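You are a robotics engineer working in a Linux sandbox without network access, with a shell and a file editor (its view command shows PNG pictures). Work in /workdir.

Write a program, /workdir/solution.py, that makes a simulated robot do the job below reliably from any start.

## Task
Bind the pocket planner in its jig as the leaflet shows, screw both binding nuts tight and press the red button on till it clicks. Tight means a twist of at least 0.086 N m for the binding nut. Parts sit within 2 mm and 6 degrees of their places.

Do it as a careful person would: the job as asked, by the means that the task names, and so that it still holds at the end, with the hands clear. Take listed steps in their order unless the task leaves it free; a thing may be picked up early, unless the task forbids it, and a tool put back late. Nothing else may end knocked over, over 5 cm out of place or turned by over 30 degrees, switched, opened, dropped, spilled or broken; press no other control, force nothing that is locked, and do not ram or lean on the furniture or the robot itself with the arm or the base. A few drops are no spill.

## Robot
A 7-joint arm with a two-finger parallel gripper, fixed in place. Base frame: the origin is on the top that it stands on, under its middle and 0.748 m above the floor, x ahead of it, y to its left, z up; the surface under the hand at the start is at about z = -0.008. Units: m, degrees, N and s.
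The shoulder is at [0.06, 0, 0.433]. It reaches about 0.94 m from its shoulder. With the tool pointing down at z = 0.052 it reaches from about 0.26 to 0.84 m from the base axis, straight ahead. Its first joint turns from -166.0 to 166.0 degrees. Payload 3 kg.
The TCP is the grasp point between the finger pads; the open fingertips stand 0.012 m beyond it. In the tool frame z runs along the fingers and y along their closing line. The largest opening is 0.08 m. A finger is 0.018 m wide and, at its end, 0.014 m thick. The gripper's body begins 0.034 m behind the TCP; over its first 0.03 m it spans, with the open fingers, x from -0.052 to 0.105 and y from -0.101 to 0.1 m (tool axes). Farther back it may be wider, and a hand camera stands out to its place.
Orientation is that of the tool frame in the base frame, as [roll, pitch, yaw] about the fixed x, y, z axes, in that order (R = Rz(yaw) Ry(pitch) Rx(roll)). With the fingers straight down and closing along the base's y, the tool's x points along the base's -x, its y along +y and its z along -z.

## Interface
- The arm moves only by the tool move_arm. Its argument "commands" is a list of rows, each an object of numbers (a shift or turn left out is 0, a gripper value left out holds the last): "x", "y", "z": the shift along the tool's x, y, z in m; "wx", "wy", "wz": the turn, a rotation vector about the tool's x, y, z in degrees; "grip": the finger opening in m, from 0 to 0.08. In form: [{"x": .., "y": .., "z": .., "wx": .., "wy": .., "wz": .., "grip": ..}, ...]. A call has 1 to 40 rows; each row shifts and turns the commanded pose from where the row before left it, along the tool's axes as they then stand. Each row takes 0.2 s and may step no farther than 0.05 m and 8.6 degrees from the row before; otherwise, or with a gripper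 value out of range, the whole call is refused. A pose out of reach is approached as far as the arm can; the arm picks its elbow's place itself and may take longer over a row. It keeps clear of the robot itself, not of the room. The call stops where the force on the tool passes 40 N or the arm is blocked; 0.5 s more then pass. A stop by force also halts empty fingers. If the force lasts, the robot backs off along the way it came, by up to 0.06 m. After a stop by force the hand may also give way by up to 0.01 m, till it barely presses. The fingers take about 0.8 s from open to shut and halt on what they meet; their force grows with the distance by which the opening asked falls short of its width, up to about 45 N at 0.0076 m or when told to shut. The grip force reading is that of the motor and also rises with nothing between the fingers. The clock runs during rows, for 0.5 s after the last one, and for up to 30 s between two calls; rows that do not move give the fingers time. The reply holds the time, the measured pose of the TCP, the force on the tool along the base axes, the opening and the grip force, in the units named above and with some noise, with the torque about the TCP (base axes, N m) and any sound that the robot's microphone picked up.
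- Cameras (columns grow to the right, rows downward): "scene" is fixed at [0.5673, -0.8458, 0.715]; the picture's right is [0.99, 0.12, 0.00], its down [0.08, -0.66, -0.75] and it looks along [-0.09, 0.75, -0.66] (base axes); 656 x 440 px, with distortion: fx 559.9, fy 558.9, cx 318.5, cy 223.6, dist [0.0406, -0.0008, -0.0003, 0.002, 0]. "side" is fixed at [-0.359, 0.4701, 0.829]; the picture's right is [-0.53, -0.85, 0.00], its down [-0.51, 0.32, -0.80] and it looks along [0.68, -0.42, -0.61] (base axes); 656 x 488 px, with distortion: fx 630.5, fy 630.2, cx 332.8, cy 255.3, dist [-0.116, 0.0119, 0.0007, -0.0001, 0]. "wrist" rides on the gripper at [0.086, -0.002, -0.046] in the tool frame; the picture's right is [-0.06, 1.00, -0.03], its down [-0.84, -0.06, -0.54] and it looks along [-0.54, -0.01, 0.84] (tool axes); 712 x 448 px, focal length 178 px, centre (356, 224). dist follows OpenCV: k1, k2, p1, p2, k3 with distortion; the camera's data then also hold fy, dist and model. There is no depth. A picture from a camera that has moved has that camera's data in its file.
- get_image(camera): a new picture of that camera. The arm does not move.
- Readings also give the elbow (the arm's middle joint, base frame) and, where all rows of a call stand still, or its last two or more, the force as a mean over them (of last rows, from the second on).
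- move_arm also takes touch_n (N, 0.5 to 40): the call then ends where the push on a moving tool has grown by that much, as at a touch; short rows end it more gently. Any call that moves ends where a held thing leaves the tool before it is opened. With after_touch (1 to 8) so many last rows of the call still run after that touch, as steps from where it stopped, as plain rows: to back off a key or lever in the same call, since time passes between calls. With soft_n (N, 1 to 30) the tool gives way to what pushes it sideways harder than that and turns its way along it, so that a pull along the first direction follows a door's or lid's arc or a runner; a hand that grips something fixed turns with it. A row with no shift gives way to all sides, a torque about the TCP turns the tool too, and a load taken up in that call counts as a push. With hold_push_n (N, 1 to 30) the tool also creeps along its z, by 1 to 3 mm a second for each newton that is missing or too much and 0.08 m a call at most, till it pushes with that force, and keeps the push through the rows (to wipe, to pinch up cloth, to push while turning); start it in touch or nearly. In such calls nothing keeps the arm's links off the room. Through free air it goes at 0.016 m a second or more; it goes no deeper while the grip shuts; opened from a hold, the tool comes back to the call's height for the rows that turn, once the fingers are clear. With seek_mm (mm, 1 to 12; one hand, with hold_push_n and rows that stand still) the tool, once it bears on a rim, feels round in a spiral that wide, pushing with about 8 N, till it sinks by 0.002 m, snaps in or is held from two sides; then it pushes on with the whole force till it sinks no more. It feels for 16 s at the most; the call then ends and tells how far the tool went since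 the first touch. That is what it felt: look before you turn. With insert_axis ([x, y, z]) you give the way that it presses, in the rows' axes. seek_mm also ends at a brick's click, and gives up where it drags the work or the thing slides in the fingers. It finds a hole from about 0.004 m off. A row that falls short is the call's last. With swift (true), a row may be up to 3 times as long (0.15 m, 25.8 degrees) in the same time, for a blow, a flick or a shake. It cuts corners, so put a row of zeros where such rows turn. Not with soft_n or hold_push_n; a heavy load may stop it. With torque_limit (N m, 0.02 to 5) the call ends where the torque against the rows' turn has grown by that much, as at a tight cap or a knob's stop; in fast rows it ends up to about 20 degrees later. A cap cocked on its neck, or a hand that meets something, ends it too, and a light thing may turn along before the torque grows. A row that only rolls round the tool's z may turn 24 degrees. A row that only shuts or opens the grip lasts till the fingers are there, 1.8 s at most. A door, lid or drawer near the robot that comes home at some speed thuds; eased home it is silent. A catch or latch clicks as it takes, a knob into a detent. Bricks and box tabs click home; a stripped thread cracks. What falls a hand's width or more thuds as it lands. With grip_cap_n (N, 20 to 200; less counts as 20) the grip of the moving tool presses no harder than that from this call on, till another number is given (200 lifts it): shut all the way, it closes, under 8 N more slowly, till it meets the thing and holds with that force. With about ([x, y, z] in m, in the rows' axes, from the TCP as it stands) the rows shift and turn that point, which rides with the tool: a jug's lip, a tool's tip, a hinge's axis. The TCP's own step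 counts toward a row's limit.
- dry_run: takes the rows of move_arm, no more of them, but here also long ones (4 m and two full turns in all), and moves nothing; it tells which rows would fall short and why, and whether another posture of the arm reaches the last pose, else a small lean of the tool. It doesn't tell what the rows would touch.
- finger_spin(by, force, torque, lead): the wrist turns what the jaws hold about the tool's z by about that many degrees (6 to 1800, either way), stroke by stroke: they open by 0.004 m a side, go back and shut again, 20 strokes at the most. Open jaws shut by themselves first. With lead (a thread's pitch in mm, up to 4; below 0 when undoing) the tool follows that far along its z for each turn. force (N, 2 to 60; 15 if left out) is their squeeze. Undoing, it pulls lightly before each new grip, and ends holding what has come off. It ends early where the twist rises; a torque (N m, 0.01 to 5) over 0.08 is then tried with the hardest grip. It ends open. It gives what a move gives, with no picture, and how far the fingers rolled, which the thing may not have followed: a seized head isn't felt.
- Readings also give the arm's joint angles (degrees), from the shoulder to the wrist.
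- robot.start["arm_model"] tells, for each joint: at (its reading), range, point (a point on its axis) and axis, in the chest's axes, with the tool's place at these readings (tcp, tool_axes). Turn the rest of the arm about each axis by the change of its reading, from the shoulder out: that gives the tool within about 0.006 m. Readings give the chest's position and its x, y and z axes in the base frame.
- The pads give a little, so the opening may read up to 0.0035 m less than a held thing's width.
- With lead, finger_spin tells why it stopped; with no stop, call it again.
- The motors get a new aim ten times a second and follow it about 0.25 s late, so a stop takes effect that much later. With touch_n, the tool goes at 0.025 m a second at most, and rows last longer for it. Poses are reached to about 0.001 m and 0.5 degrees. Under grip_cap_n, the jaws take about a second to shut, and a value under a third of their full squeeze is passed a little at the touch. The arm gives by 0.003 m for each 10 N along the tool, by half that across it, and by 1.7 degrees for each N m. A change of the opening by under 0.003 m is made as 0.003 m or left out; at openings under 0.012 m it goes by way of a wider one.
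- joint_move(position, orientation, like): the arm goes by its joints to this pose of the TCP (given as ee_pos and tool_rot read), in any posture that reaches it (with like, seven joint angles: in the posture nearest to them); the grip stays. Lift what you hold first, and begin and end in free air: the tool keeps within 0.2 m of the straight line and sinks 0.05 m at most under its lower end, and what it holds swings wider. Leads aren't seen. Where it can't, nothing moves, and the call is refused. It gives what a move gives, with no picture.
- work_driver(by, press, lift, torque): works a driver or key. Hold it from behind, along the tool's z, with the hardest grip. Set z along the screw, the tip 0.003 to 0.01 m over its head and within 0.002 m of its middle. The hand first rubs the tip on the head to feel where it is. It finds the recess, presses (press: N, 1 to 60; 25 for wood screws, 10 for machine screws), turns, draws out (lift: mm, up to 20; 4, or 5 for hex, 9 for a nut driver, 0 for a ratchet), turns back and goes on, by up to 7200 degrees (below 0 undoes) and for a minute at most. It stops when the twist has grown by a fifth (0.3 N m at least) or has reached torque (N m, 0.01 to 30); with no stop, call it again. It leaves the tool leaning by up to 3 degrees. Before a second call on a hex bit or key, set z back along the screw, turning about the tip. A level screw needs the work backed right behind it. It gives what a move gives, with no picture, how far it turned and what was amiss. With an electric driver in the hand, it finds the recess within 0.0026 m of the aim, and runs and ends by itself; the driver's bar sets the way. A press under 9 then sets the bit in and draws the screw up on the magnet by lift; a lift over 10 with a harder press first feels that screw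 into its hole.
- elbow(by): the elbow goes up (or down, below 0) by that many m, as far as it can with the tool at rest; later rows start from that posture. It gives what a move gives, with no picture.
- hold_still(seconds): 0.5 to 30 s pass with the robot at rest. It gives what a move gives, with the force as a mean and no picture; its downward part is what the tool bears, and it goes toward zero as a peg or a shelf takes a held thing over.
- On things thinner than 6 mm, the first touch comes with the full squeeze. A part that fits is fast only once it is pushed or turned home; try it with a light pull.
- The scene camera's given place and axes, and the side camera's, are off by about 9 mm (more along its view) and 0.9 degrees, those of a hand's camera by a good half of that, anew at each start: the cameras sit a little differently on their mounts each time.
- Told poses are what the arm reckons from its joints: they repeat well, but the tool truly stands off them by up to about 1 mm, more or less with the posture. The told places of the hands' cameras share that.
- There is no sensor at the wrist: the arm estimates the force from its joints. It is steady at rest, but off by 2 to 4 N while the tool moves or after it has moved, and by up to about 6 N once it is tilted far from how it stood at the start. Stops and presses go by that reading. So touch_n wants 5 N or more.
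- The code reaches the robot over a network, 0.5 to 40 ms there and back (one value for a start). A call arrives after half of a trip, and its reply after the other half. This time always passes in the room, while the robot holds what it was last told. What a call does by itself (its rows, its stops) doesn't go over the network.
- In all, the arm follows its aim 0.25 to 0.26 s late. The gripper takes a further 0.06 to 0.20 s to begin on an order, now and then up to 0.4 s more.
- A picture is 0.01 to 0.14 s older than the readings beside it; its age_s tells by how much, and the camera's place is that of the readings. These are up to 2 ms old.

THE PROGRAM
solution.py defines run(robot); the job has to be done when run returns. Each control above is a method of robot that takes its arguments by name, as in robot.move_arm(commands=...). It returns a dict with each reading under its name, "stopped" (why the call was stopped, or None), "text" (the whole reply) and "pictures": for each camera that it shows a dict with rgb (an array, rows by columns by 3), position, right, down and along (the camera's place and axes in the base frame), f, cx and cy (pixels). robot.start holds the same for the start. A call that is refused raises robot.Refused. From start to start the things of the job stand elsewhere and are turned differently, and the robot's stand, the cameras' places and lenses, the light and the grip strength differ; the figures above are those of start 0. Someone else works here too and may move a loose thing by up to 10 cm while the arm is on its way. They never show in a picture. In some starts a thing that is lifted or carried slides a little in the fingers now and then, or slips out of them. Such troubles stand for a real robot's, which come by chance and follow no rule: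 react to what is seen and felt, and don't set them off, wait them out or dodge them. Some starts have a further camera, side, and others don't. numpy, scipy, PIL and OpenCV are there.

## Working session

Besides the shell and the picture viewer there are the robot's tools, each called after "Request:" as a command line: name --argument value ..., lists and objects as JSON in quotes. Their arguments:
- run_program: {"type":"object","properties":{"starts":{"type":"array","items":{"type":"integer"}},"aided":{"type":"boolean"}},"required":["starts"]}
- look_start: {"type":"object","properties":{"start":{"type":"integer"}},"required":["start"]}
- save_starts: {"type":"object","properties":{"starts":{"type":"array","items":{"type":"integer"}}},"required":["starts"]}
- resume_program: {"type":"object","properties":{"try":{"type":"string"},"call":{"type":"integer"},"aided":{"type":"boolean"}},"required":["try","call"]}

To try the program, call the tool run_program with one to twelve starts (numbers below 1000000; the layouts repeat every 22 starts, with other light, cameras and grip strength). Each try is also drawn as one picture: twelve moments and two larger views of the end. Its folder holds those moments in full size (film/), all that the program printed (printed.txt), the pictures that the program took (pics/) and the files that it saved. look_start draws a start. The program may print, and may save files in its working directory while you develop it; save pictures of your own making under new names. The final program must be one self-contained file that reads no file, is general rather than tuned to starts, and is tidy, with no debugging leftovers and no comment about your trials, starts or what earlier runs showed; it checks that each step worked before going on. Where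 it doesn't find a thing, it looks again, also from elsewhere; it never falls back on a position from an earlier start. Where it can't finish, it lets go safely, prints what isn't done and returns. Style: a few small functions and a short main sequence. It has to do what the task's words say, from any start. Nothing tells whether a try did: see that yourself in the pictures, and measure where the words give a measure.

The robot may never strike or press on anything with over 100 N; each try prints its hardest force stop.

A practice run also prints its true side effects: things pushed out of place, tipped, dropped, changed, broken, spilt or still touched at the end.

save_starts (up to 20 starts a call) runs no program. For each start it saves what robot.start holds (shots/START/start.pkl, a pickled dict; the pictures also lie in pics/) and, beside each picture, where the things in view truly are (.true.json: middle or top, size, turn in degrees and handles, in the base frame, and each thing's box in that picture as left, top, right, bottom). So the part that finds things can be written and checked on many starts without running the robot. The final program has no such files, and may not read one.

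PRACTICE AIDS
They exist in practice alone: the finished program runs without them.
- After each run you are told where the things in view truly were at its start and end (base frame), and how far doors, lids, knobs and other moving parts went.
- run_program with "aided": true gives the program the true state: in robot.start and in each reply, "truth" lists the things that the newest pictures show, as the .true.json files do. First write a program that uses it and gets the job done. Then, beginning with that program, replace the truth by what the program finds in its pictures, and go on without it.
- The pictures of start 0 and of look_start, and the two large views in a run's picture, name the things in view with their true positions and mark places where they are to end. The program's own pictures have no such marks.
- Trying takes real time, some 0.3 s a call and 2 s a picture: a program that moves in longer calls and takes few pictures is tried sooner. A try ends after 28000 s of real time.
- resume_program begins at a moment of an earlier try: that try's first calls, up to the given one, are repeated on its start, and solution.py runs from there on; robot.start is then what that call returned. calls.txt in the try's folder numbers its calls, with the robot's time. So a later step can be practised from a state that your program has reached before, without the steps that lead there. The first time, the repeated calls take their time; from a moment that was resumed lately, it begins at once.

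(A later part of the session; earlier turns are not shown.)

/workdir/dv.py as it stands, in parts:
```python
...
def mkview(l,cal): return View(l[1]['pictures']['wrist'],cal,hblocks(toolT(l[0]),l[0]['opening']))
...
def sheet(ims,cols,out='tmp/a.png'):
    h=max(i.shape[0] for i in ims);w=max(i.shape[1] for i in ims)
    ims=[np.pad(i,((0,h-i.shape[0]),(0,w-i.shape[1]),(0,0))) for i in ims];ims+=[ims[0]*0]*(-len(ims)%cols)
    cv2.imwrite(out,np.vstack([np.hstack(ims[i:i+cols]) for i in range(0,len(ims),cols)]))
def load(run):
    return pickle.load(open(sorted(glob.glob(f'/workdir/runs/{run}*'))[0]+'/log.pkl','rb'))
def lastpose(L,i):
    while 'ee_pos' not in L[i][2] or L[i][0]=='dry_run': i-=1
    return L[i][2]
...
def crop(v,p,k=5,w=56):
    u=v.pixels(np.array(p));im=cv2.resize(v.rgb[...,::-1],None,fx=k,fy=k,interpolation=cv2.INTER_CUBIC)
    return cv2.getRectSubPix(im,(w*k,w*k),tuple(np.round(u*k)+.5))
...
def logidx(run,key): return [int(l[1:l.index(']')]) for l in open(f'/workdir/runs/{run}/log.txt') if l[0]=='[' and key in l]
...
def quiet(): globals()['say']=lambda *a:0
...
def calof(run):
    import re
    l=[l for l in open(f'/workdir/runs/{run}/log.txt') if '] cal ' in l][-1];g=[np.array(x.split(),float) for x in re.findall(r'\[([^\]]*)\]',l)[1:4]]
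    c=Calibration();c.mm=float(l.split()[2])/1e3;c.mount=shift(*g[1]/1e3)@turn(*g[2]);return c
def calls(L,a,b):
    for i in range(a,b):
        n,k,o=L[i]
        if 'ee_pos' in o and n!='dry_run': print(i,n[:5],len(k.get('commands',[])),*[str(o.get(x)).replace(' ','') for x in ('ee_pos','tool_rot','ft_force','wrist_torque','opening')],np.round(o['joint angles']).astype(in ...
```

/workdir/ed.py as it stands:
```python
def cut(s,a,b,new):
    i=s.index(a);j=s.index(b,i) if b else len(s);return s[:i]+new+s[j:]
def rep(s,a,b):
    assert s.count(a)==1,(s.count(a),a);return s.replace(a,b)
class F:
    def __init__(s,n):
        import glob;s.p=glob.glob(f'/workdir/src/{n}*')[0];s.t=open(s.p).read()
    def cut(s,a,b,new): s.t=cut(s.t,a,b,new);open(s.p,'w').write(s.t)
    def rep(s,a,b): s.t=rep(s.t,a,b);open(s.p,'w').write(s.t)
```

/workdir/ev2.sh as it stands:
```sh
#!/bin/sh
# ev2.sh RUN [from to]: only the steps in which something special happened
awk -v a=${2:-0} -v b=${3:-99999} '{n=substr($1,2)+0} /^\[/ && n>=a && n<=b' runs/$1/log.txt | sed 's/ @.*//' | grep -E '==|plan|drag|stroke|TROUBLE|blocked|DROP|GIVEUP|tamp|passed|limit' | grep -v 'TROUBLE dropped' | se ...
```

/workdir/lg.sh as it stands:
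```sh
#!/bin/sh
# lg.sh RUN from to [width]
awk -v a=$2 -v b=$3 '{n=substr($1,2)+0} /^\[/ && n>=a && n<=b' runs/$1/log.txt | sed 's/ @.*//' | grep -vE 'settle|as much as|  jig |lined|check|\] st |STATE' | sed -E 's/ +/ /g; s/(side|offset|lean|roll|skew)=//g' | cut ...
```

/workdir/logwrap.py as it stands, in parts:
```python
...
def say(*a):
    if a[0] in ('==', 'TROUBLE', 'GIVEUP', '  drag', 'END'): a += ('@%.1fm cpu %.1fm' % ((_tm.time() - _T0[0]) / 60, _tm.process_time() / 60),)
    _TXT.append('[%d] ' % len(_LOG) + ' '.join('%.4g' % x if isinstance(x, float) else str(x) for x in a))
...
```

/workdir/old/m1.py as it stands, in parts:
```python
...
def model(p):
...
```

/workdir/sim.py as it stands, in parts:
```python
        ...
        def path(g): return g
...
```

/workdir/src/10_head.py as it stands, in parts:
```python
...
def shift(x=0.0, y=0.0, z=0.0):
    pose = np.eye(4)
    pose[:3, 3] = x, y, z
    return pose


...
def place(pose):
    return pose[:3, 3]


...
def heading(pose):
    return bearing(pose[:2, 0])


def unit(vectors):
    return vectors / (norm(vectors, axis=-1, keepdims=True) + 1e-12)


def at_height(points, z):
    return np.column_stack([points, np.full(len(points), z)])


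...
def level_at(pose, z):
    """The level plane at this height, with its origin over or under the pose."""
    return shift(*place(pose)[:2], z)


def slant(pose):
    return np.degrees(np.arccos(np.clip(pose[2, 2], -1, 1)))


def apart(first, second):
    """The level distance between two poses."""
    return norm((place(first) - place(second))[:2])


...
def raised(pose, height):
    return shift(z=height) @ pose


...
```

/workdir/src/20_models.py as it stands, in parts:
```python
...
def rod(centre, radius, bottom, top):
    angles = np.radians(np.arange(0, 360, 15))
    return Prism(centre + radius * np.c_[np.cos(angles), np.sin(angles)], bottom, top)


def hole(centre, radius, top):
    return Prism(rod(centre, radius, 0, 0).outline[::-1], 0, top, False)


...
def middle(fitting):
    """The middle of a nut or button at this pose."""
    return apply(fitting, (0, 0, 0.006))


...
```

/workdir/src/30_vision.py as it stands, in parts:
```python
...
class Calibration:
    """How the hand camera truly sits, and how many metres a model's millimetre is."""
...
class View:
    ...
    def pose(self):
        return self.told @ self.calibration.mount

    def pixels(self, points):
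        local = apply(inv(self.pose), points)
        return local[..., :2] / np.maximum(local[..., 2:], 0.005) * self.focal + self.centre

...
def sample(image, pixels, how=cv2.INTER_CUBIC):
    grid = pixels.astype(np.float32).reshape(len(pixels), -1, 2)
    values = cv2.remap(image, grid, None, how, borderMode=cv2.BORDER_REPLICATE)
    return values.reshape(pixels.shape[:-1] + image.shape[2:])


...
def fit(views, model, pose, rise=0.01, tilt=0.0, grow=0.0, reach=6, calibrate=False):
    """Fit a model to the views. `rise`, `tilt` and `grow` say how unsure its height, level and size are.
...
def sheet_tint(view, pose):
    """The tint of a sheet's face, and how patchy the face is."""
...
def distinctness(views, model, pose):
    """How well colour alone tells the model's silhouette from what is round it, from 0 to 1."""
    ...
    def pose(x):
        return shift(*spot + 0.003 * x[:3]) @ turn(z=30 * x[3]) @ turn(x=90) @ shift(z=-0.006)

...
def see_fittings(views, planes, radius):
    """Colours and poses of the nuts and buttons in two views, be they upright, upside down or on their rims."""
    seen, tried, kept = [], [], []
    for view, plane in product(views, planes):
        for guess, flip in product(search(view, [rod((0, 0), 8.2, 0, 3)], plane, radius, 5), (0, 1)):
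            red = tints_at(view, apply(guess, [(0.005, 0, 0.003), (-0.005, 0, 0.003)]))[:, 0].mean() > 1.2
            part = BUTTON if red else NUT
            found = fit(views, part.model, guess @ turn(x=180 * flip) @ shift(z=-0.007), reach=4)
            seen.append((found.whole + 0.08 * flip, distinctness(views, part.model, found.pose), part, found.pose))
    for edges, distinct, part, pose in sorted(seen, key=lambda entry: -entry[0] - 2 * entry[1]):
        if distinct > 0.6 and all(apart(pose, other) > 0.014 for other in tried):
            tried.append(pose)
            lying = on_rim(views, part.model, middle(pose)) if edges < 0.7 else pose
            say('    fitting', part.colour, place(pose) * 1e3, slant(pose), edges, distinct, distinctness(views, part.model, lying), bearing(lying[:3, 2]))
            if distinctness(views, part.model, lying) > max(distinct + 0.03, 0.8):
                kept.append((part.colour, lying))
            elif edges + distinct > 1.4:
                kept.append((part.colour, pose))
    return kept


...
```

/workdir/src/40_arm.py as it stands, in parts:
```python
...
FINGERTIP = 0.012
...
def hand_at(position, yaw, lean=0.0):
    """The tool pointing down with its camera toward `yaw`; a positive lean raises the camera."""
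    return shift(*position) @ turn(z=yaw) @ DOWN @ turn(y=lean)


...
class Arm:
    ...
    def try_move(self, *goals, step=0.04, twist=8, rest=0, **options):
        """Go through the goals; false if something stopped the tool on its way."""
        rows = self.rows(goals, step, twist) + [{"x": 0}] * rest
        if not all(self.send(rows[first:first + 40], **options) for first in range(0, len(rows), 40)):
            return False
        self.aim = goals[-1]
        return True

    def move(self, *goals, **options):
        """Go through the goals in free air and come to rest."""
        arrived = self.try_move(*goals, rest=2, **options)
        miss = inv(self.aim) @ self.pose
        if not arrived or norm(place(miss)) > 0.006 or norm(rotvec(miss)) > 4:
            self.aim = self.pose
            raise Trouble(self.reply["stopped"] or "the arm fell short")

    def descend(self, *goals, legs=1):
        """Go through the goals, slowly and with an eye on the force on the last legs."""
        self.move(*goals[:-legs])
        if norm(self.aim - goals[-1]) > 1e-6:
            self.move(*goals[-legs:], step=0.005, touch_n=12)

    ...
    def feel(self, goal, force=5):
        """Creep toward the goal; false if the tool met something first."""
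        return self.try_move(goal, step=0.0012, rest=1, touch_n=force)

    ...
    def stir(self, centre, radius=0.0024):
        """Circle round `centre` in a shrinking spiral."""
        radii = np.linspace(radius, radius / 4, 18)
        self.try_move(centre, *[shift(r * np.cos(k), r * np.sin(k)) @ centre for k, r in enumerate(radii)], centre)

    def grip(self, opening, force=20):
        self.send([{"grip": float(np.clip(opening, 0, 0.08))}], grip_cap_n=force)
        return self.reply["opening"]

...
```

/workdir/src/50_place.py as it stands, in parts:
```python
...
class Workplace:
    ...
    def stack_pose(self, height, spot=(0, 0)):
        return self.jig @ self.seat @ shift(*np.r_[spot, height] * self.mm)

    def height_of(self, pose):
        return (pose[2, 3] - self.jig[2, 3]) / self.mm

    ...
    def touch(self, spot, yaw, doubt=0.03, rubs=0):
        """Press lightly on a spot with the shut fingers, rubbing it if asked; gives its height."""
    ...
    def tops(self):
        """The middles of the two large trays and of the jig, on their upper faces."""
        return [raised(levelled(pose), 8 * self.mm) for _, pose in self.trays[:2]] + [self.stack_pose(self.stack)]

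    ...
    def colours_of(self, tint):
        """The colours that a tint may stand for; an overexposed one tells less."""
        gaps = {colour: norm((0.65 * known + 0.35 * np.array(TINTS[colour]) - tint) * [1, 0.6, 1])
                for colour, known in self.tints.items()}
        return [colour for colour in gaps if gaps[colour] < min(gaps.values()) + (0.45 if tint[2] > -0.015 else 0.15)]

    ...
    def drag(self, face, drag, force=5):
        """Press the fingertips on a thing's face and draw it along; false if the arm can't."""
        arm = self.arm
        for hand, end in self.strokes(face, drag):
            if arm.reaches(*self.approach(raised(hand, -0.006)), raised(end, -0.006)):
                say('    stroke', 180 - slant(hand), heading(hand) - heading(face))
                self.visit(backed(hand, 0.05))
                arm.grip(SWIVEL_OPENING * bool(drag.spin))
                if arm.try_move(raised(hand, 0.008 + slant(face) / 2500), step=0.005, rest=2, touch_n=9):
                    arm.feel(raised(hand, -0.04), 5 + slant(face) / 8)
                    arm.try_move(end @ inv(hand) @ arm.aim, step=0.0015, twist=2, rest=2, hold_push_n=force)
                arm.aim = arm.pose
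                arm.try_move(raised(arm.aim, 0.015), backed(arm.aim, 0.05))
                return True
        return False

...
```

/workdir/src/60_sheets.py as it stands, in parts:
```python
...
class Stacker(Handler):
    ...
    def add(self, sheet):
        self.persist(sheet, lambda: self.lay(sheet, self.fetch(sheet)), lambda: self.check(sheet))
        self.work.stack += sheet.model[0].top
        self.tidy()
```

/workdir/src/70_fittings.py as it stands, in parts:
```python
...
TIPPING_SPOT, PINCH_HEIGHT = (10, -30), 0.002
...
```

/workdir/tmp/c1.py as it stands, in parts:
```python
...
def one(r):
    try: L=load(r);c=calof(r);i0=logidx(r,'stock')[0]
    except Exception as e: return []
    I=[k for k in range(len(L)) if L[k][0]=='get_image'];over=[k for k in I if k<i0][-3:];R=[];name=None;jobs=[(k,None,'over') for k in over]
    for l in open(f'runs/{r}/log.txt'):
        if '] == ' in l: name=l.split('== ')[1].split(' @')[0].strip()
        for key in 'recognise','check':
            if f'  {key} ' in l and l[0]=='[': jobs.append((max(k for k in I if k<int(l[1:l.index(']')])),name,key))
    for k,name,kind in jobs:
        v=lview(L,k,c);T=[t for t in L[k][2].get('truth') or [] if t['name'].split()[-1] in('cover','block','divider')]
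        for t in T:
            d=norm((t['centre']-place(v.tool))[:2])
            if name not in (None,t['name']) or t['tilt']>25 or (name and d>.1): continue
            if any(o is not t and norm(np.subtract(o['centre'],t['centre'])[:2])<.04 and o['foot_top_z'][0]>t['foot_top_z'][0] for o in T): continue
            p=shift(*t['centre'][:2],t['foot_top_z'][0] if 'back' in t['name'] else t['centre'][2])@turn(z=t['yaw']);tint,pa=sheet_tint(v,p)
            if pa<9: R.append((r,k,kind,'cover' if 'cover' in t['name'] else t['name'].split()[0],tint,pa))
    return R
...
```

View /workdir/tmp/a.png

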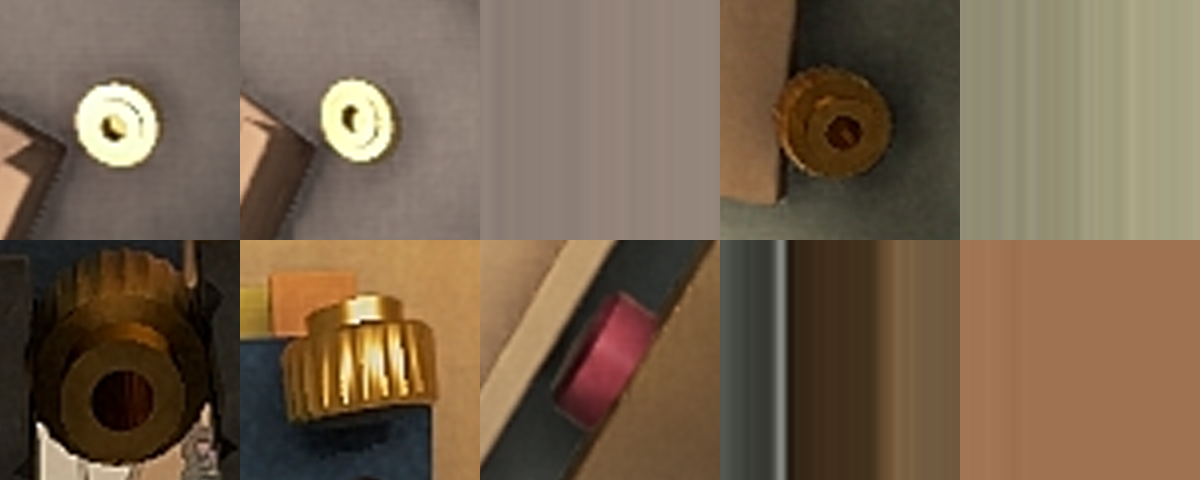

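```bash
cd /workdir && export PYTHONPATH=$PYTHONPATH:. && cp -r src old/src_039 && cat > tmp/e1.py <<'E'
from ed import F
f=F('40')
f.rep('''    def reaches(self, *goals):''','''    def sound(self, goal):
        """Feel toward the goal until a further try gets no deeper, since friction in the joints can feign a touch."""
        for _ in range(5):
            height = self.pose[2, 3]
            if self.feel(goal):
                return None
            if height - self.pose[2, 3] < 0.001:
                break
        say('    sound', _, (height - self.pose[2, 3]) * 1e3)
        return height

    def reaches(self, *goals):''')
f.rep('''"""Feel toward the goal until a further try gets no deeper, since friction in the joints can feign a touch."""''','''"""The height at which the tool meets something, or None. It feels twice, since joint friction can feign a touch."""''')
f=F('50')
f.cut('    def touch(self','    def calibrate','''    def touch(self, spot, yaw, doubt=0.03, rub=False):
        """Press lightly on a spot with the shut fingers, rubbing it if asked; gives its height."""
        arm, below = self.arm, hand_at(spot + [0, 0, FINGERTIP - doubt], yaw)
        arm.grip(0)
        arm.descend(raised(below, 2 * doubt + 0.03), raised(below, 2 * doubt))
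        if rub and not arm.feel(below):
            arm.stir(raised(below, arm.pose[2, 3] - below[2, 3] - 0.001), 0.006)
            arm.try_move(raised(arm.aim, 0.004))
        height = arm.sound(below) or below[2, 3]
        arm.move(raised(arm.aim, 0.06))
        return height - FINGERTIP

''')
f=F('60')
f.rep("self.work, self.arm, self.origin, self.blocked = work, work.arm, None, []","self.work, self.arm, self.origin, self.smooth, self.blocked = work, work.arm, None, True, []")
f.rep('''                self.origin = None
                attempt()
''','''                self.origin, self.smooth = None, False
                attempt()
                self.smooth = True
''')
f.rep("self.handles, self.dragged, self.homes, self.slid, self.tops = [], [], [], set(), {0: np.inf}","self.handles, self.dragged, self.homes, self.slid = [], [], [], set()")
f.cut('''        tint = self.tops[top] = ''','''        if top < 24 and''','''        colours = work.colours_of(sheet_tint(view, found.pose)[0])
        say('    colours', colours)
        if found.body < 0.78 or norm(place(miss)[:2]) > 0.004 or abs(heading(miss)) > 3:
            return False
        if sheet.colour not in colours and not self.smooth:
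            return False
''')
f.cut('''        if miss[2, 3] < 0.002 and slant''','''    def add(''','''        if self.smooth and sheet.colour in colours and miss[2, 3] < 0.002 and slant(miss) < 2:
            return True
        spot = work.stack_pose(top) @ shift(-0.012)
        felt = (work.touch(place(spot), heading(self.arm.aim), rub=True) - spot[2, 3]) / work.mm
        say('    tamp', felt)
        return -0.8 - 0.3 * sheet.model[0].top < felt < 1.5

''')
f.rep('''            return patchy < 0.3 and sheet.colour in work.colours_of(tint) and all(apart(pose, other) > 0.01 for other in others)
''','''            known = any(apart(pose, other) < 0.01 for other in others) or work.in_stack(pose)
            return patchy < 0.3 and sheet.colour in work.colours_of(tint) and not known
''')
f=F('50')
f.rep('''    def things(self):''','''    def in_stack(self, pose):
        return self.stack and apart(pose, self.jig) < 0.004 and slant(pose) < 4 and self.height_of(pose) < self.stack

    def things(self):''')
E
python3 tmp/e1.py; grep -l "tamp -[3-9]" runs/03*/log.txt; grep -B4 "tamp -[3-9]" runs/03[0-8]*/log.txt | grep -v STOP | cut -c1-170;  grep -B4 "tamp -[3-9]" runs/039*/log.txt | grep "tamp\|check" | cut -c1-170
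```

```text
runs/037_start106/log.txt
runs/039_start124/log.txt
runs/037_start106/log.txt-[444]     check [0.38 1.04 0.47 2.81 0.53 0.04] 1 1 [0.05 0.86] posts [0.84 1.76 1.73] 0.2979 0.4167
runs/037_start106/log.txt-[444]     change 0.88321745
runs/037_start106/log.txt:[451]     tamp -3.036
runs/039_start124/log.txt-[1274]     check [-0.22 -0.35 -1.24  0.76  2.62 -0.04] 1 0.7083 [0.13 0.57] posts [-0.48  0.87 -0.09] 0.7143 0.7568
runs/039_start124/log.txt:[1282]     tamp -3.91
runs/039_start124/log.txt-[2358]     check [ 0.13 -0.78 -4.78 -2.37 -0.19  0.01] 0.9918 0.5417 [0.64 0.71] posts [-0.17  0.93 -0.46] 0.5909 0.7143
runs/039_start124/log.txt:[2366]     tamp -8.042
runs/039_start124/log.txt-[2597]     check [ 0.79  0.15 -3.02  6.77 -2.22 -1.37] 0.8115 0.3056 [0.11 0.76] posts [-0.21  0.93 -0.17] 0.5 0.6923
runs/039_start124/log.txt:[2605]     tamp -8.191
```

```bash
cd /workdir && export PYTHONPATH=$PYTHONPATH:. && grep -c "def sound\|in_stack" src/40* src/50* src/60* && cat > tmp/e2.py <<'E'
from ed import F
f=F('70')
f.cut("        touched = not arm.feel","        if higher > 0.0035","""        floor = arm.sound(raised(hand, -PINCH_HEIGHT - 0.003))
        higher = 0 if floor is None else floor + PINCH_HEIGHT - hand[2, 3]
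        say('    floor', floor is not None, higher * 1e3)
""")
E
python3 tmp/e2.py; cat > tmp/n1.py <<'E'
"""dataset: view pairs near fittings with truth"""
from dv import *
from multiprocessing import Pool
cv2.setNumThreads(0)
def one(r):
    try: c=calof(r);I=sorted(set(logidx(r,' fitting ')))
    except Exception: return []
    if not I: return []
    L=load(r);G=[k for k in range(len(L)) if L[k][0]=='get_image'];R=[];seen=[]
    for i in I:
        a,b=[k for k in G if k<i][-2:]
        mid=(np.array(lastpose(L,a)['ee_pos'])+lastpose(L,b)['ee_pos'])/2
        for t in L[b][2].get('truth') or []:
            if t['name'] in('binding nut','cover button') and norm((t['centre']-mid)[:2])<.075:
                key=(t['name'],*np.round(t['centre'],2),t['tilt']//20)
                if seen.count(key)>=(1 if t['tilt']<10 else 2): continue
                seen.append(key)
                R.append(dict(run=r,i=i,t=t,mm=c.mm,mount=c.mount,pics=[({k:lastpose(L,j)[k] for k in('ee_pos','tool_rot','opening')},{'pictures':L[j][2]['pictures']}) for j in(a,b)]))
    return R
if __name__=='__main__':
    runs=[os.path.basename(os.path.dirname(f)) for f in sorted(glob.glob('runs/03*/log.pkl')) if f[5:8]>='034']
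    R=sum(Pool(2,maxtasksperchild=1).map(one,runs,1),[]);pickle.dump(R,open('tmp/fit.pkl','wb'))
    from collections import Counter
    print(Counter((x['t']['name'],round(x['t']['tilt']/30)*30) for x in R))
E
python3 tmp/n1.py
```

```text
src/40_arm.py:1
src/50_place.py:1
src/60_sheets.py:1
Counter({('binding nut', 0): 115, ('cover button', 0): 45, ('cover button', 90): 11, ('cover button', 180): 8, ('binding nut', 90): 7, ('binding nut', 180): 5, ('binding nut', 150): 2, ('binding nut', 30): 1})
```

```bash
cd /workdir && export PYTHONPATH=$PYTHONPATH:. && cat > tmp/n2.py <<'E'
from dv import *
R=pickle.load(open('tmp/fit.pkl','rb'))
def views(x):
    c=Calibration();c.mm,c.mount=x['mm'],x['mount'];return [mkview(p,c) for p in x['pics']]
if __name__=='__main__':
    X=sorted([x for x in R if x['t']['tilt']>20],key=lambda x:(x['t']['name'],x['t']['tilt']))+[x for x in R if x['t']['tilt']<20][::6]
    ims=[]
    for x in X:
        im=crop(views(x)[1],x['t']['centre'],3,36);cv2.putText(im,'%s %d'%(x['run'][9:],x['t']['tilt']),(2,10),0,.35,(255,255,0));ims.append(im)
    sheet(ims,12)
E
python3 tmp/n2.py
```

```text
(no output)
```

View /workdir/tmp/a.png

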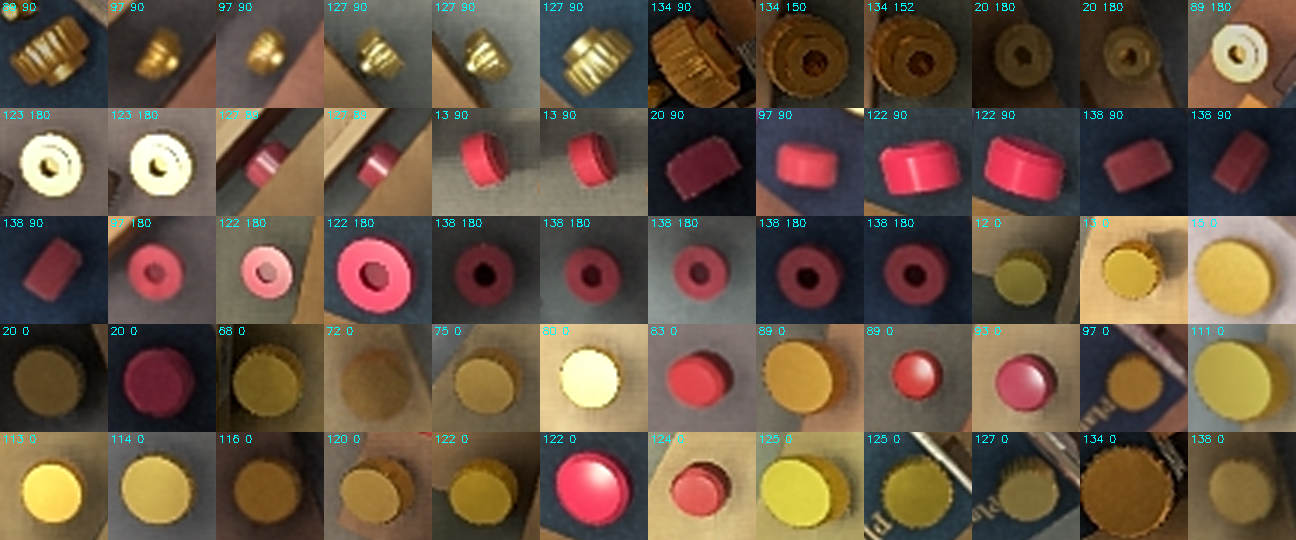

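```bash
cd /workdir && export PYTHONPATH=$PYTHONPATH:.:tmp && cat > tmp/n3.py <<'E'
from n2 import *
from multiprocessing import Pool
cv2.setNumThreads(0);quiet()
def bore(V,pose):
    face=middle(pose)+at_height([*product(np.linspace(-.004,.004,9),repeat=2)],.004)
    return np.mean([np.divide(*np.percentile(sample(v.light,v.pixels(face))[:,0]+.002,(10,55))) for v in V])
def one(k):
    x=R[k];V=views(x);c=np.array(x['t']['centre']);spot=shift(*c)
    S=[(col,p) for col,p in see_fittings(V,[level_at(spot,c[2]+z) for z in(-.006,.002,.012)],.06) if norm((middle(p)-c)[:2])<.012]
    if not S: return x['run'],x['i'],x['t']['name'][-3:],x['t']['tilt'],None,0,0
    p=S[0][1]
    return x['run'],x['i'],x['t']['name'][-3:],x['t']['tilt'],round(slant(p)),round(float(bore(V,p)),2),((middle(p)-c)*1e3).round().tolist()
O=Pool(2).map(one,range(len(R)),4)
for o in sorted(O,key=lambda o:o[3]):
    if o[3]>10 or o[4]!=0 or o[5]<.8: print(*o)
E
time python3 tmp/n3.py
```

```text
035_start20 907 nut 0 0 0.73 [1.0, -0.0, 0.0]
036_start87 483 ton 0 90 0.85 [-2.0, 0.0, -0.0]
036_start87 489 nut 0 0 0.66 [-0.0, 0.0, -1.0]
038_start116 742 nut 0 0 0.78 [1.0, 1.0, -1.0]
035_start15 3885 nut 14 0 0.96 [-0.0, 0.0, 1.0]
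035_start15 3959 nut 15 0 0.96 [-0.0, 0.0, -0.0]
035_start15 3809 nut 18 0 0.94 [-0.0, 1.0, -1.0]
039_start127 1028 ton 89 90 0.12 [-1.0, -2.0, 0.0]
039_start127 1034 ton 89 90 0.57 [3.0, 1.0, 1.0]
035_start13 1645 ton 90 90 0.19 [-2.0, 1.0, -1.0]
035_start13 1663 ton 90 90 0.19 [-2.0, 1.0, 1.0]
035_start20 1028 ton 90 90 0.15 [1.0, -1.0, -0.0]
037_start89 1593 nut 90 90 0.61 [-0.0, -0.0, 2.0]
037_start97 1419 nut 90 90 0.5 [1.0, -0.0, -0.0]
037_start97 1468 nut 90 90 0.52 [0.0, -1.0, 2.0]
037_start97 1616 ton 90 90 0.1 [2.0, 1.0, 2.0]
039_start122 1431 ton 90 90 0.34 [2.0, 2.0, 1.0]
039_start122 1489 ton 90 90 0.42 [-1.0, 0.0, 1.0]
039_start127 878 nut 90 90 0.47 [1.0, 0.0, -3.0]
039_start127 882 nut 90 90 0.42 [0.0, -0.0, 1.0]
039_start127 912 nut 90 90 0.57 [1.0, 0.0, 1.0]
039_start134 980 nut 90 None 0 0
039_start138 1807 ton 90 90 0.16 [-1.0, -1.0, 1.0]
039_start138 1869 ton 90 90 0.31 [-1.0, 2.0, 1.0]
039_start138 1933 ton 90 90 0.1 [2.0, -1.0, -1.0]
039_start134 913 nut 150 180 0.25 [1.0, -2.0, 2.0]
039_start134 946 nut 152 0 0.38 [2.0, 0.0, -6.0]
035_start20 859 nut 180 0 0.26 [1.0, -0.0, -2.0]
035_start20 863 nut 180 0 0.4 [1.0, -0.0, -1.0]
037_start89 1548 nut 180 0 0.3 [-0.0, 0.0, -1.0]
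037_start97 1587 ton 180 180 0.34 [1.0, -1.0, -1.0]
039_start122 1402 ton 180 180 0.39 [0.0, -0.0, -1.0]
039_start122 1458 ton 180 180 0.25 [0.0, 1.0, -1.0]
039_start123 1025 nut 180 0 0.44 [0.0, 0.0, -1.0]
039_start123 1100 nut 180 0 0.36 [0.0, 0.0, -1.0]
039_start138 1628 ton 180 180 0.1 [0.0, 1.0, -2.0]
039_start138 1690 ton 180 180 0.16 [-0.0, 1.0, -2.0]
039_start138 1769 ton 180 180 0.17 [-0.0, 0.0, -2.0]
039_start138 1835 ton 180 180 0.1 [0.0, 1.0, -1.0]
039_start138 1900 ton 180 180 0.1 [0.0, 1.0, -1.0]
real	2m6.089s
user	4m7.399s
sys	0m1.013s
```

```bash
cd /workdir && export PYTHONPATH=$PYTHONPATH:.:tmp && cat > tmp/e3.py <<'E'
from ed import F
f=F('20')
f.rep('''[rod((0, 0), 4.6, 0, 4), rod((0, 0), 8.3, 4, 10.9)]''','''[hole((0, 0), 2.3, 0), rod((0, 0), 4.6, 0, 4), rod((0, 0), 8.3, 4, 10.9)]''')
f=F('30')
f.rep('''def see_fittings(''','''def shows_bore(views, pose):
    """Whether the upper face of a fitting has a dark spot."""
    face = middle(pose) + at_height(list(product(np.linspace(-0.004, 0.004, 9), repeat=2)), 0.004)
    dark, usual = np.percentile([sample(view.light, view.pixels(face))[:, 0] + 0.002 for view in views], (10, 55), 1)
    return (dark / usual).mean() < 0.55


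def see_fittings(''')
f.cut('''            seen.append((found.whole + 0.08''','''        if distinct > 0.6''','''            edges = found.whole + 0.08 * flip - 0.5 * (flip != shows_bore(views, found.pose))
            seen.append((edges, distinctness(views, part.model, found.pose), part, found.pose))
    for edges, distinct, part, pose in sorted(seen, key=lambda entry: -entry[0] - 2 * entry[1]):
''')
E
python3 tmp/e3.py; sed -i 's/if o\[3\]>10 or o\[4\]!=0 or o\[5\]<.8/if o[4] is None or abs(o[3]-o[4])>35 or o[3]>120 and o[2]=="nut"/' tmp/n3.py; python3 tmp/n3.py; grep fitting runs/039_start134/log.txt | awk '{n=substr($1,2)+0} n>973&&n<1060' | cut -c1-100
```

```text
036_start87 483 ton 0 90 0.85 [-2.0, 0.0, -0.0]
039_start134 980 nut 90 None 0 0
039_start134 913 nut 150 None 0 0
039_start134 946 nut 152 None 0 0
035_start20 859 nut 180 180 0.24 [1.0, -0.0, 0.0]
035_start20 863 nut 180 180 0.41 [1.0, 0.0, 0.0]
037_start89 1548 nut 180 180 0.28 [-0.0, 0.0, 1.0]
039_start123 1025 nut 180 180 0.43 [1.0, -0.0, 0.0]
039_start123 1100 nut 180 180 0.39 [0.0, 0.0, 1.0]
[980]     fitting red [345.99 166.56   1.93] 0 0.9136 0.8945 0.8945 0
[980]     fitting brass [507.43  18.78  59.55] 0 0.6721 0.8318 0.8636 149.2
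[980]     fitting brass [453.75  76.44  75.44] 180 0.58 0.6086 0.7836 -44.12
[986]     fitting brass [506.92  18.65  60.34] 0 0.8958 0.8683 0.8683 0
[986]     fitting brass [453.86  76.22  78.19] 180 0.6185 0.6086 0.7143 -45.35
[986]     fitting red [621.36 -77.34  72.79] 180 0.4835 0.6036 0.641 29.1
[994]     fitting red [346.25 166.19   4.38] 0 0.7083 0.8553 0.8553 0
[1012]     fitting red [344.7  161.57   7.03] 0 0.7586 0.796 0.796 0
[1020]     fitting brass [493.34 256.86  16.06] 180 0.3604 0.6064 0.6337 -129.3
[1034]     fitting red [346.51 165.79   3.26] 0 0.95 0.8617 0.8617 0
[1034]     fitting brass [506.95  18.43  59.99] 0 0.7377 0.7981 0.7981 0
[1034]     fitting brass [453.32  76.49  61.55] 0 0.5273 0.6146 0.7607 -42.01
[1034]     fitting brass [604.99 -96.83  62.69] 0 0.4286 0.6497 0.7295 23.43
[1042]     fitting red [346.32 167.48   1.94] 0 0.9125 0.9035 0.9035 0
```

```bash
cd /workdir && export PYTHONPATH=$PYTHONPATH:.:tmp && cat > tmp/n4.py <<'E'
from n2 import *
for x in R:
    if x['t']['tilt']>120 and 'nut' in x['t']['name'] or (x['run'],x['i'])==('036_start87',483):
        V=views(x);c=np.array(x['t']['centre']);print(x['run'],x['i'],c)
        see_fittings(V,[level_at(shift(*c),c[2]+z) for z in(-.006,.002,.012)],.02)
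E
python3 tmp/n4.py | cut -c1-130 | sed -E 's/(\.[0-9]{2})[0-9]*/\1/g'; ./lg.sh 039_start124 2853 3001 110 | grep -v "tray\|fitting brass"
```

```text
035_start20 859 [0.24 0.33 0.02]
    fitting brass [248.78 334.73  31.36] 180.0 0.86 0.88 0.88 -90.00
    fitting brass [263.77 345.12  24.56] 180.0 -0.13 0.62 0.71 -5.48
035_start20 863 [0.24 0.33 0.02]
    fitting brass [248.50 335.11  31.26] 180.0 0.81 0.86 0.86 -90.00
036_start87 483 [0.22 0.30 0.00]
    fitting red [226.15 308.61  -3.10] 0.0 0.65 0.82 0.87 174.75
037_start89 1548 [ 0.45 -0.15  0.02 ]
    fitting brass [ 456.70 -156.84    27.29] 180.0 0.92 0.82 0.82 -90.00
039_start123 1025 [ 0.42  0.13 -0.00]
    fitting brass [421.61 131.97   2.21 ] 180.0 0.85 0.90 0.90 -89.99
039_start123 1100 [ 0.42  0.13 -0.00]
    fitting brass [422.13 133.32    2.69] 180.0 0.81 0.90 0.90 -90.00
039_start134 913 [0.36 0.20 0.00]
    fitting brass [370.08 203.47   12.92] 180.0 0.52 0.81 0.74 121.78
039_start134 946 [0.36 0.20 0.00]
    fitting brass [370.12 205.77   9.03 ] 180.0 0.55 0.84 0.78 -166.61
[2853] sits [-2.83 1.41 3.15] 0.3529 0.2015
[2853] == button
[2862] fitting red [399.5 217.79 2.41] 0 0.8125 0.8947 0.8947 0
[2862] found [399.5 217.79 2.41] 0 8.631
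[2864] plan 3 -90 0 -5.978e-33
[2871] floor True -0.4115
[2876] goal -90 0
[2877] SOUND thud
[2877] DROP [ -1.51 -37.16 71.5 ]
[2877] TROUBLE dropped
[2883] sits [ 0.5 -1.29 2.71] 0.4375 0.4065
[2883] == button
[2890] fitting red [403.15 287.77 -6.78] 0 0.8654 0.8271 0.8271 0
[2896] fitting red [403.13 288.1 -8.13] 0 0.8235 0.8803 0.8803 0
[2896] found [403.13 288.1 -8.13] 0 -1.906
[2896] TROUBLE there is no room for the fingers
[2904] sits [-1.92 1.42 2.18] 0.5152 0.2723
[2904] == button
[2911] fitting red [402.75 287.87 -6.25] 0 0.9216 0.8809 0.8809 0
[2911] found [402.75 287.87 -6.25] 0 -0.02617
[2913] plan 1 90 20 5.816
[2920] floor True 0.0892
[2923] STOP move_arm stopped in row 1: the force on the tool passed its limit at 40 N (the readings are from a
[2925] goal -90 20
[2928] held [ 3.45 -0.03 20.57] [-0.17 2.07 19.27] 0.3077 0.2664
[2931] mount 11.03 [0.0, 0.4, 3.3] [-4.56 -0.23 12.11 -0.11 0. -0.26]
[2936] sits [-1.75 0.8 3.68] 0.3429 0.3062
[2936] == button
[2943] fitting red [402.2 288.13 -5.11] 0 0.7333 0.7603 0.7603 0
[2949] fitting red [402.17 287.89 -7.44] 0 0.9216 0.8883 0.8883 0
[2949] found [402.17 287.89 -7.44] 0 -1.224
[2951] plan 1 90 20 5.816
[2958] floor True 1.287
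[2962] TROUBLE the fingers missed the button
[2970] sits [ 1.86 -1.8 2.38] 0.4545 0.2917
[2970] == button
[2977] fitting red [403.08 288.36 -7.15] 0 0.8214 0.8759 0.8759 0
[2977] found [403.08 288.36 -7.15] 0 -0.9292
[2979] plan -1 105 20 5.816
[2986] floor True 13.39
[2994] fitting red [403.32 288.17 -6.77] 0 0.8824 0.8777 0.8777 0
[2994] found [403.32 288.17 -6.77] 0 -0.551
[2994] TROUBLE there is no room for the fingers
[3001] Traceback (most recent call last):
[3001] END
```

```bash
cd /workdir && sed -i 's/elif edges + distinct > 1.4:/elif edges + distinct > 1.4 or edges > 0.45 and distinct > 0.8:/' src/30_vision.py; for s in 122 124 125 128 129 134 138 143; do grep -A8 "drag room\|drag home" runs/039_start$s/log.txt | awk -v s=$s '/drag (room|home)/{printf "\n%s %s",s,$0; k=$4; n=0; next} (k<2 && $2=="tray" && $3==k || k==2 && $2=="jig") && !n++{$1="";printf " ->%s",$0}' | sed -E 's/\.[0-9]*//g; s/ +/ /g' | cut -c1-120; done; echo; for s in 128 129 143; do ./ev2.sh 039_start$s | tail -6 | sed -E 's/spot=|width=|np.int64|np.float64|npint64//g' | cut -c1-900; done
```

```text
122 [286] drag room 1 40 [21 14] -> tray 1 [2 1 0] 0 0
122 [314] drag room 2 -33 [65 13] -> jig [33 -0 0 0] 0 0
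122 [509] drag home 1 [-43 -0 0 0 0 -0] -> tray 1 [ 6 0 -0] 0 0

124 [167] drag room 1 40 [116 -56] -> tray 1 [ 0 0 -0] 0 0
124 [195] drag room 0 -27 [140 -56] -> tray 0 [1 6 1] 0 0
124 [320] drag home 1 [-36 0 0 0 0 -0 ] -> tray 1 [ 2 1 -0] 0 0
124 [339] drag home 0 [23 -7 0 0 0 -1] -> tray 0 [-0 0 -0] 0 0
124 [765] drag room 1 40 [123 -59] -> tray 1 [1 2 0] 0 0
124 [921] drag room 2 -10 [66 34] -> jig [ 8 -0 0 0] 0 0
124 [1292] drag home 1 [-38 -2 0 0 0 -0] -> tray 1 [ 2 -0 0 ] 0 0
124 [1320] drag room 0 -35 [46 30] -> tray 0 [-0 0 1] 0 0
124 [1896] drag home 0 [33 -0 0 0 0 -1] -> tray 0 [ 0 2 -1] 0 0
124 [2000] drag room 1 40 [45 18] -> tray 1 [ 0 0 -0] 0 0
124 [2263] drag home 1 [-36 -0 0 0 0 -0 ] -> tray 1 [ 2 0 -1] 0 0

125 [326] drag room 0 -40 [15 7 ] -> tray 0 [-2 2 1] 0 0
125 [373] drag home 0 [44 -3 0 0 0 -1] -> tray 0 [-38 2 0] 0 0
125 [420] drag room 1 40 [-24 72 ] -> tray 1 [2 0 0] 0 0
125 [438] drag room 2 -21 [-24 114] -> jig [22 -0 0 0] 0 1
125 [502] drag home 1 [-44 -0 0 0 0 -0] -> tray 1 [ 1 1 -0] 0 0
125 [578] drag room 1 40 [ 4 44] -> tray 1 [ 2 1 -0] 0 0
125 [602] drag room 2 -22 [42 46] -> jig [23 -0 0 0] 0 0
125 [708] drag home 1 [-44 -2 0 0 0 0] -> tray 1 [ 1 -1 -0] 0 0
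125 [856] drag room 1 40 [27 23] -> tray 1 [ 0 -0 -0] 0 0
125 [880] drag room 2 -21 [69 21] -> jig [21 0 0 0] 0 0
125 [989] drag home 1 [-41 0 0 0 0 -0 ] -> tray 1 [ 1 -0 -1 ] 0 0

128 [198] drag room 1 40 [22 14] -> tray 1 [-26 -2 -0] 0 0
128 [223] drag room 2 -40 [37 14] -> jig [40 -0 0 -0] 0 0
128 [334] drag home 1 [-15 -0 0 0 0 -0] -> tray 1 [ 6 -2 -0] 0 0
128 [446] drag room 1 40 [37 24] -> tray 1 [-38 1 0] 0 0
128 [470] drag room 2 -40 [42 24 ] -> jig [41 -0 0 0] 0 0
128 [1128] drag room 0 -40 [-16 31] -> tray 0 [28 -1 0] 0 0
128 [1152] drag room 2 40 [-6 36] -> jig [-41 0 0 0] 0 0

129 [198] drag room 1 40 [33 31] -> tray 1 [-32 1 0] 0 0
129 [227] drag room 2 -40 [40 31] -> jig [38 -0 0 -0] 0 0

134 [144] drag room 2 40 [14 45] -> jig [-41 -0 0 -0] 0 0

138 [268] drag room 0 -40 [35 21] -> tray 0 [-0 0 -0] 0 0
138 [295] drag room 2 14 [75 21] -> jig [-13 -0 0 0] 0 0
138 [501] drag home 0 [38 0 0 0 0 -0 ] -> tray 0 [-3 0 -0] 0 0
138 [553] drag room 1 40 [37 22] -> tray 1 [ 0 -2 -1] 0 0
138 [582] drag room 2 -12 [77 22] -> jig [11 0 0 -0] 0 0
138 [721] drag home 1 [-38 0 0 0 0 0 ] -> tray 1 [30 -3 -1] 0 0
138 [1210] drag room 1 23 [41 46] -> tray 1 [-0 0 -0] 0 0
138 [1383] drag home 1 [-20 -0 0 0 0 0] -> tray 1 [19 -0 -0] 0 0

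143 [196] drag room 1 40 [-8 40] -> tray 1 [ 2 -4 -0] 0 0
143 [273] drag home 1 [-19 0 0 0 0 0] -> tray 1 [ 7 -3 -0] 0 0
143 [449] drag room 0 -40 [44 23] -> tray 0 [33 2 -0 ] 0 0
143 [476] drag room 2 33 [54 23] -> jig [-33 -0 0 -0] 0 0
143 [751] drag room 1 40 [15 32] -> tray 1 [-38 18 0] 0 0
143 [780] drag room 2 -40 [20 34] -> jig [40 0 0 0 ] 0 0

[1064] == orange divider; plan ((-13,-60,0),11,-90,0,4) 2 r79 t[0 0] z15 ROUGH; plan ((0,0,0),56,-90,0,0) 2 r42 t[0 0] z15 ; DROP [-66 22 69]
[1109] == orange divider; stroke 0 -90; drag room 0 -40 [-16 31]; stroke 0 -90; drag room 2 40 [-6 36]; plan ((-13,-60,0),11,-90,0,4) 4 r37 t[-14 0] z7 ROUGH; drag ((0,0),(0,-40),0) to [0 -82 2 0 15 0] t[-12 0] z5; stroke 0 150; plan ((-12,-60,0),11,90,0,0) 4 r39 t[-14 0] z7 ROUGH; drag ((19,0),(0,-20),0) to [0 -20 0 0 15 0] t[-13 0] z7; stroke 20 180; plan ((-13,-60,0),11,-90,0,0) 4 r38 t[-14 0] z7 ROUGH; drag ((0,0),(0,10),0) to [0 -25 1 0 15 0] t[-12 0] z6; stroke 0 150; plan ((-13,-60,0),11,-90,0,0) 4 r38 t[-11 -2] z7 ROUGH; drag ((-19,0),(0,10),0) to [0 -36 2 -3 12 0] t[-11 0] z5; stroke 0 150; plan ((-13,-60,0),11,-90,0,0) 4 r38 t[-11 -2] z7 ROUGH; drag ((-19,0),(0,10),0) to [0 -51 2 -3 12 0] t[-10 0] z5; stroke 0 150; plan ((0,42,0),56,-90,20,4) 4 r41 t[-14 0] z11 ROUGH; drag ((19,38),(-10,0),0) to [-25 0 6 0 15 0] t[-10 0] z5; stroke 15 120; TROUBLE the orange divider can't be ta
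[1287] == orange divider; plan ((-13,-60,0),11,90,0,0) 4 r39 t[-11 0] z6 ROUGH; drag ((-19,0),(15,-15),0) to [5 -51 0 0 12 0] t[-12 0] z6; stroke 0 -60; TROUBLE the orange divider is hemmed in
[1324] == orange divider; plan ((-13,-60,0),11,90,0,0) 4 r39 t[-17 0] z8 ROUGH; drag ((0,0),(0,-25),0) to [-10 -36 -4 0 18 0] t[5 0] z13; stroke 0 150; plan ((-13,-60,0),11,90,0,0) 4 r39 t[-17 0] z8 ROUGH; drag ((19,0),(-10,-10),0) to [-10 -30 -4 0 18 0] t[6 2] z13; stroke 0 90; plan ((-13,-60,0),11,90,0,0) 4 r39 t[-17 0] z8 ROUGH; drag ((19,0),(-10,0),0) to [-10 -30 -4 0 18 0] t[6 2] z13; stroke 0 90; plan ((0,42,0),56,-90,10,8) 4 r42 t[-14 0] z13 ROUGH; drag ((19,0),(-10,10),0) to [-25 25 0 0 15 0] t[6 2] z13; stroke 0 90; plan ((0,42,0),56,-90,10,8) 4 r42 t[-14 0] z13 ROUGH; drag ((0,0),(0,10),0) to [-25 25 0 0 15 0] t[6 2] z13; stroke 0 150; TROUBLE the orange divider is hemmed in
[1445] == orange divider; plan ((-13,-60,0),11,90,0,0) 4 r39 t[-17 0] z8 ROUGH; drag ((0,0),(0,-20),0) to [-10 -30 -4 0 18 0] t[6 1] z13; stroke 0 150; plan ((-13,-60,0),11,90,0,0) 4 r39 t[-17 0] z8 ROUGH; drag ((19,0),(-10,-10),0) to [-10 -25 -4 0 18 0] t[6 4] z13; stroke 0 90; plan ((0,42,0),56,-90,10,8) 4 r42 t[-14 0] z13 ROUGH; drag ((19,0),(-10,10),0) to [-25 25 0 0 15 0] t[6 3] z12; stroke 0 90; plan ((0,42,0),56,-90,10,8) 4 r42 t[-14 0] z13 ROUGH; drag ((-19,0),(0,15),0) to [-25 25 0 0 15 0] t[6 3] z12; stroke 0 150; plan ((0,23,0),56,-90,0,4) 4 r39 t[0 5] z13 ; drag ((19,0),(-10,0),0) to [-36 0 0 6 0 0] t[5 2] z12; stroke 0 90; TROUBLE the orange divider is hemmed in
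[1566] == orange divider; plan ((-14,-60,0),11,90,0,0) 4 r39 t[-17 0] z8 ROUGH; drag ((0,0),(0,-20),0) to [-10 -30 -4 0 18 0] t[5 2] z12; stroke 0 150; plan ((0,42,0),56,-90,20,0) 4 r41 t[-14 0] z13 ROUGH; drag ((0,0),(0,10),0) to [-25 20 5 0 15 0] t[-8 0] z7; stroke 0 150; plan ((-14,-60,0),11,90,0,0) 4 r39 t[-17 0] z8 ROUGH; drag ((19,0),(-10,-10),0) to [-10 -30 -3 0 18 0] t[5 3] z12; stroke 0 90; plan ((0,42,0),56,-90,10,8) 4 r42 t[-14 0] z13 ROUGH; drag ((19,0),(-10,10),0) to [-25 25 0 0 15 0] t[6 3] z12; stroke 0 90; plan ((0,23,0),56,-90,0,4) 4 r39 t[0 5] z13 ; drag ((19,0),(-10,0),0) to [-36 0 0 6 0 0] t[5 3] z12; stroke 0 90; TROUBLE the orange divider is hemmed in; GIVEUP the orange divider is not in its place
[155] == pink divider; plan ((0,0,0),56,-90,0,0) 2 r54 t[0 0] z16 ; DROP [58 -33 69]
[177] == pink divider; stroke 0 -90; drag room 1 40 [33 31]; stroke 0 -90; drag room 2 -40 [40 31]; TROUBLE the arm fell short
[233] == pink divider; TROUBLE the pink divider is hemmed in
[251] == pink divider; TROUBLE the pink divider is hemmed in
[269] == pink divider; TROUBLE the pink divider is hemmed in
[287] == pink divider; TROUBLE the pink divider is hemmed in; GIVEUP the pink divider is not in its place
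[706] == yellow divider; plan ((0,-23,0),56,-90,-10,0) 2 r20 t[0 0] z15 ; DROP [86 57 80]
[730] == yellow divider; stroke 10 90; drag room 1 40 [15 32]; stroke 0 270; STOP move_arm stopped in row 17: the force on the tool passed its lim; drag room 2 -40 [20 34]; plan ((-4,-60,0),11,-90,0,0) 4 r24 t[-8 0] z4 ROUGH; drag ((0,0),(0,30),0) to [-40 101 0 0 9 0] t[-5 -1] z4; stroke 0 -180; TROUBLE the yellow divider is hemmed in
[823] == yellow divider; TROUBLE the yellow divider is hemmed in
[840] == yellow divider; TROUBLE the yellow divider is hemmed in
[857] == yellow divider; TROUBLE the yellow divider is hemmed in
[874] == yellow divider; TROUBLE the yellow divider is hemmed in; GIVEUP the yellow divider is not in its place
```

```bash
cd /workdir && export PYTHONPATH=$PYTHONPATH:.:tmp; cat > tmp/u4.py <<'E'
from dv import *
for s in 122,125,128,129,138,143:
    r='039_start%d'%s;L=load(r);T=[l for l in open(f'runs/{r}/log.txt') if 'drag room' in l or 'drag home' in l];o=str(s)
    for l in T[:6]:
        i=int(l[1:l.index(']')])
        while not L[i][1].get('hold_push_n'): i-=1
        j=i-1
        while L[j][1].get('hold_push_n'): j-=1
        d=np.subtract(L[i][2]['ee_pos'],L[j][2]['ee_pos']);F=np.array(L[i][2]['ft_force'])-L[j][2]['ft_force']
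        o+=' | %s%s d%.0f F%.1f N%.1f'%(l.split()[2][0],l.split()[3],norm(d[:2])*1e3,-F[:2]@unit(d[:2]),F[2])
    print(o)
E
python3 tmp/u4.py; python3 seq.py 039_start128 1109 1500 4 039_start129 177 260 4 039_start143 730 840 4
```

```text
122 | r1 d45 F7.0 N9.5 | r2 d31 F7.9 N10.1 | h1 d37 F7.5 N12.9
125 | r0 d43 F6.7 N9.3 | h0 d45 F6.9 N13.2 | r1 d45 F6.3 N8.4 | r2 d22 F5.8 N10.2 | h1 d43 F3.3 N8.1 | r1 d45 F3.6 N10.1
128 | r1 d44 F3.8 N8.0 | r2 d40 F7.0 N8.6 | h1 d14 F4.6 N9.1 | r1 d44 F0.9 N5.7 | r2 d42 F4.1 N6.6 | r0 d42 F4.1 N9.0
129 | r1 d42 F4.3 N9.0 | r2 d36 F10.2 N9.1
138 | r0 d40 F8.9 N9.1 | r2 d13 F7.9 N8.3 | h0 d35 F7.3 N8.6 | r1 d39 F7.2 N9.7 | r2 d12 F9.4 N9.5 | h1 d41 F4.0 N12.3
143 | r1 d44 F2.3 N7.2 | h1 d19 F4.8 N6.8 | r0 d43 F6.2 N10.8 | r2 d32 F10.6 N10.0 | r1 d43 F4.5 N7.4 | r2 d22 F0.4 N-0.4
```

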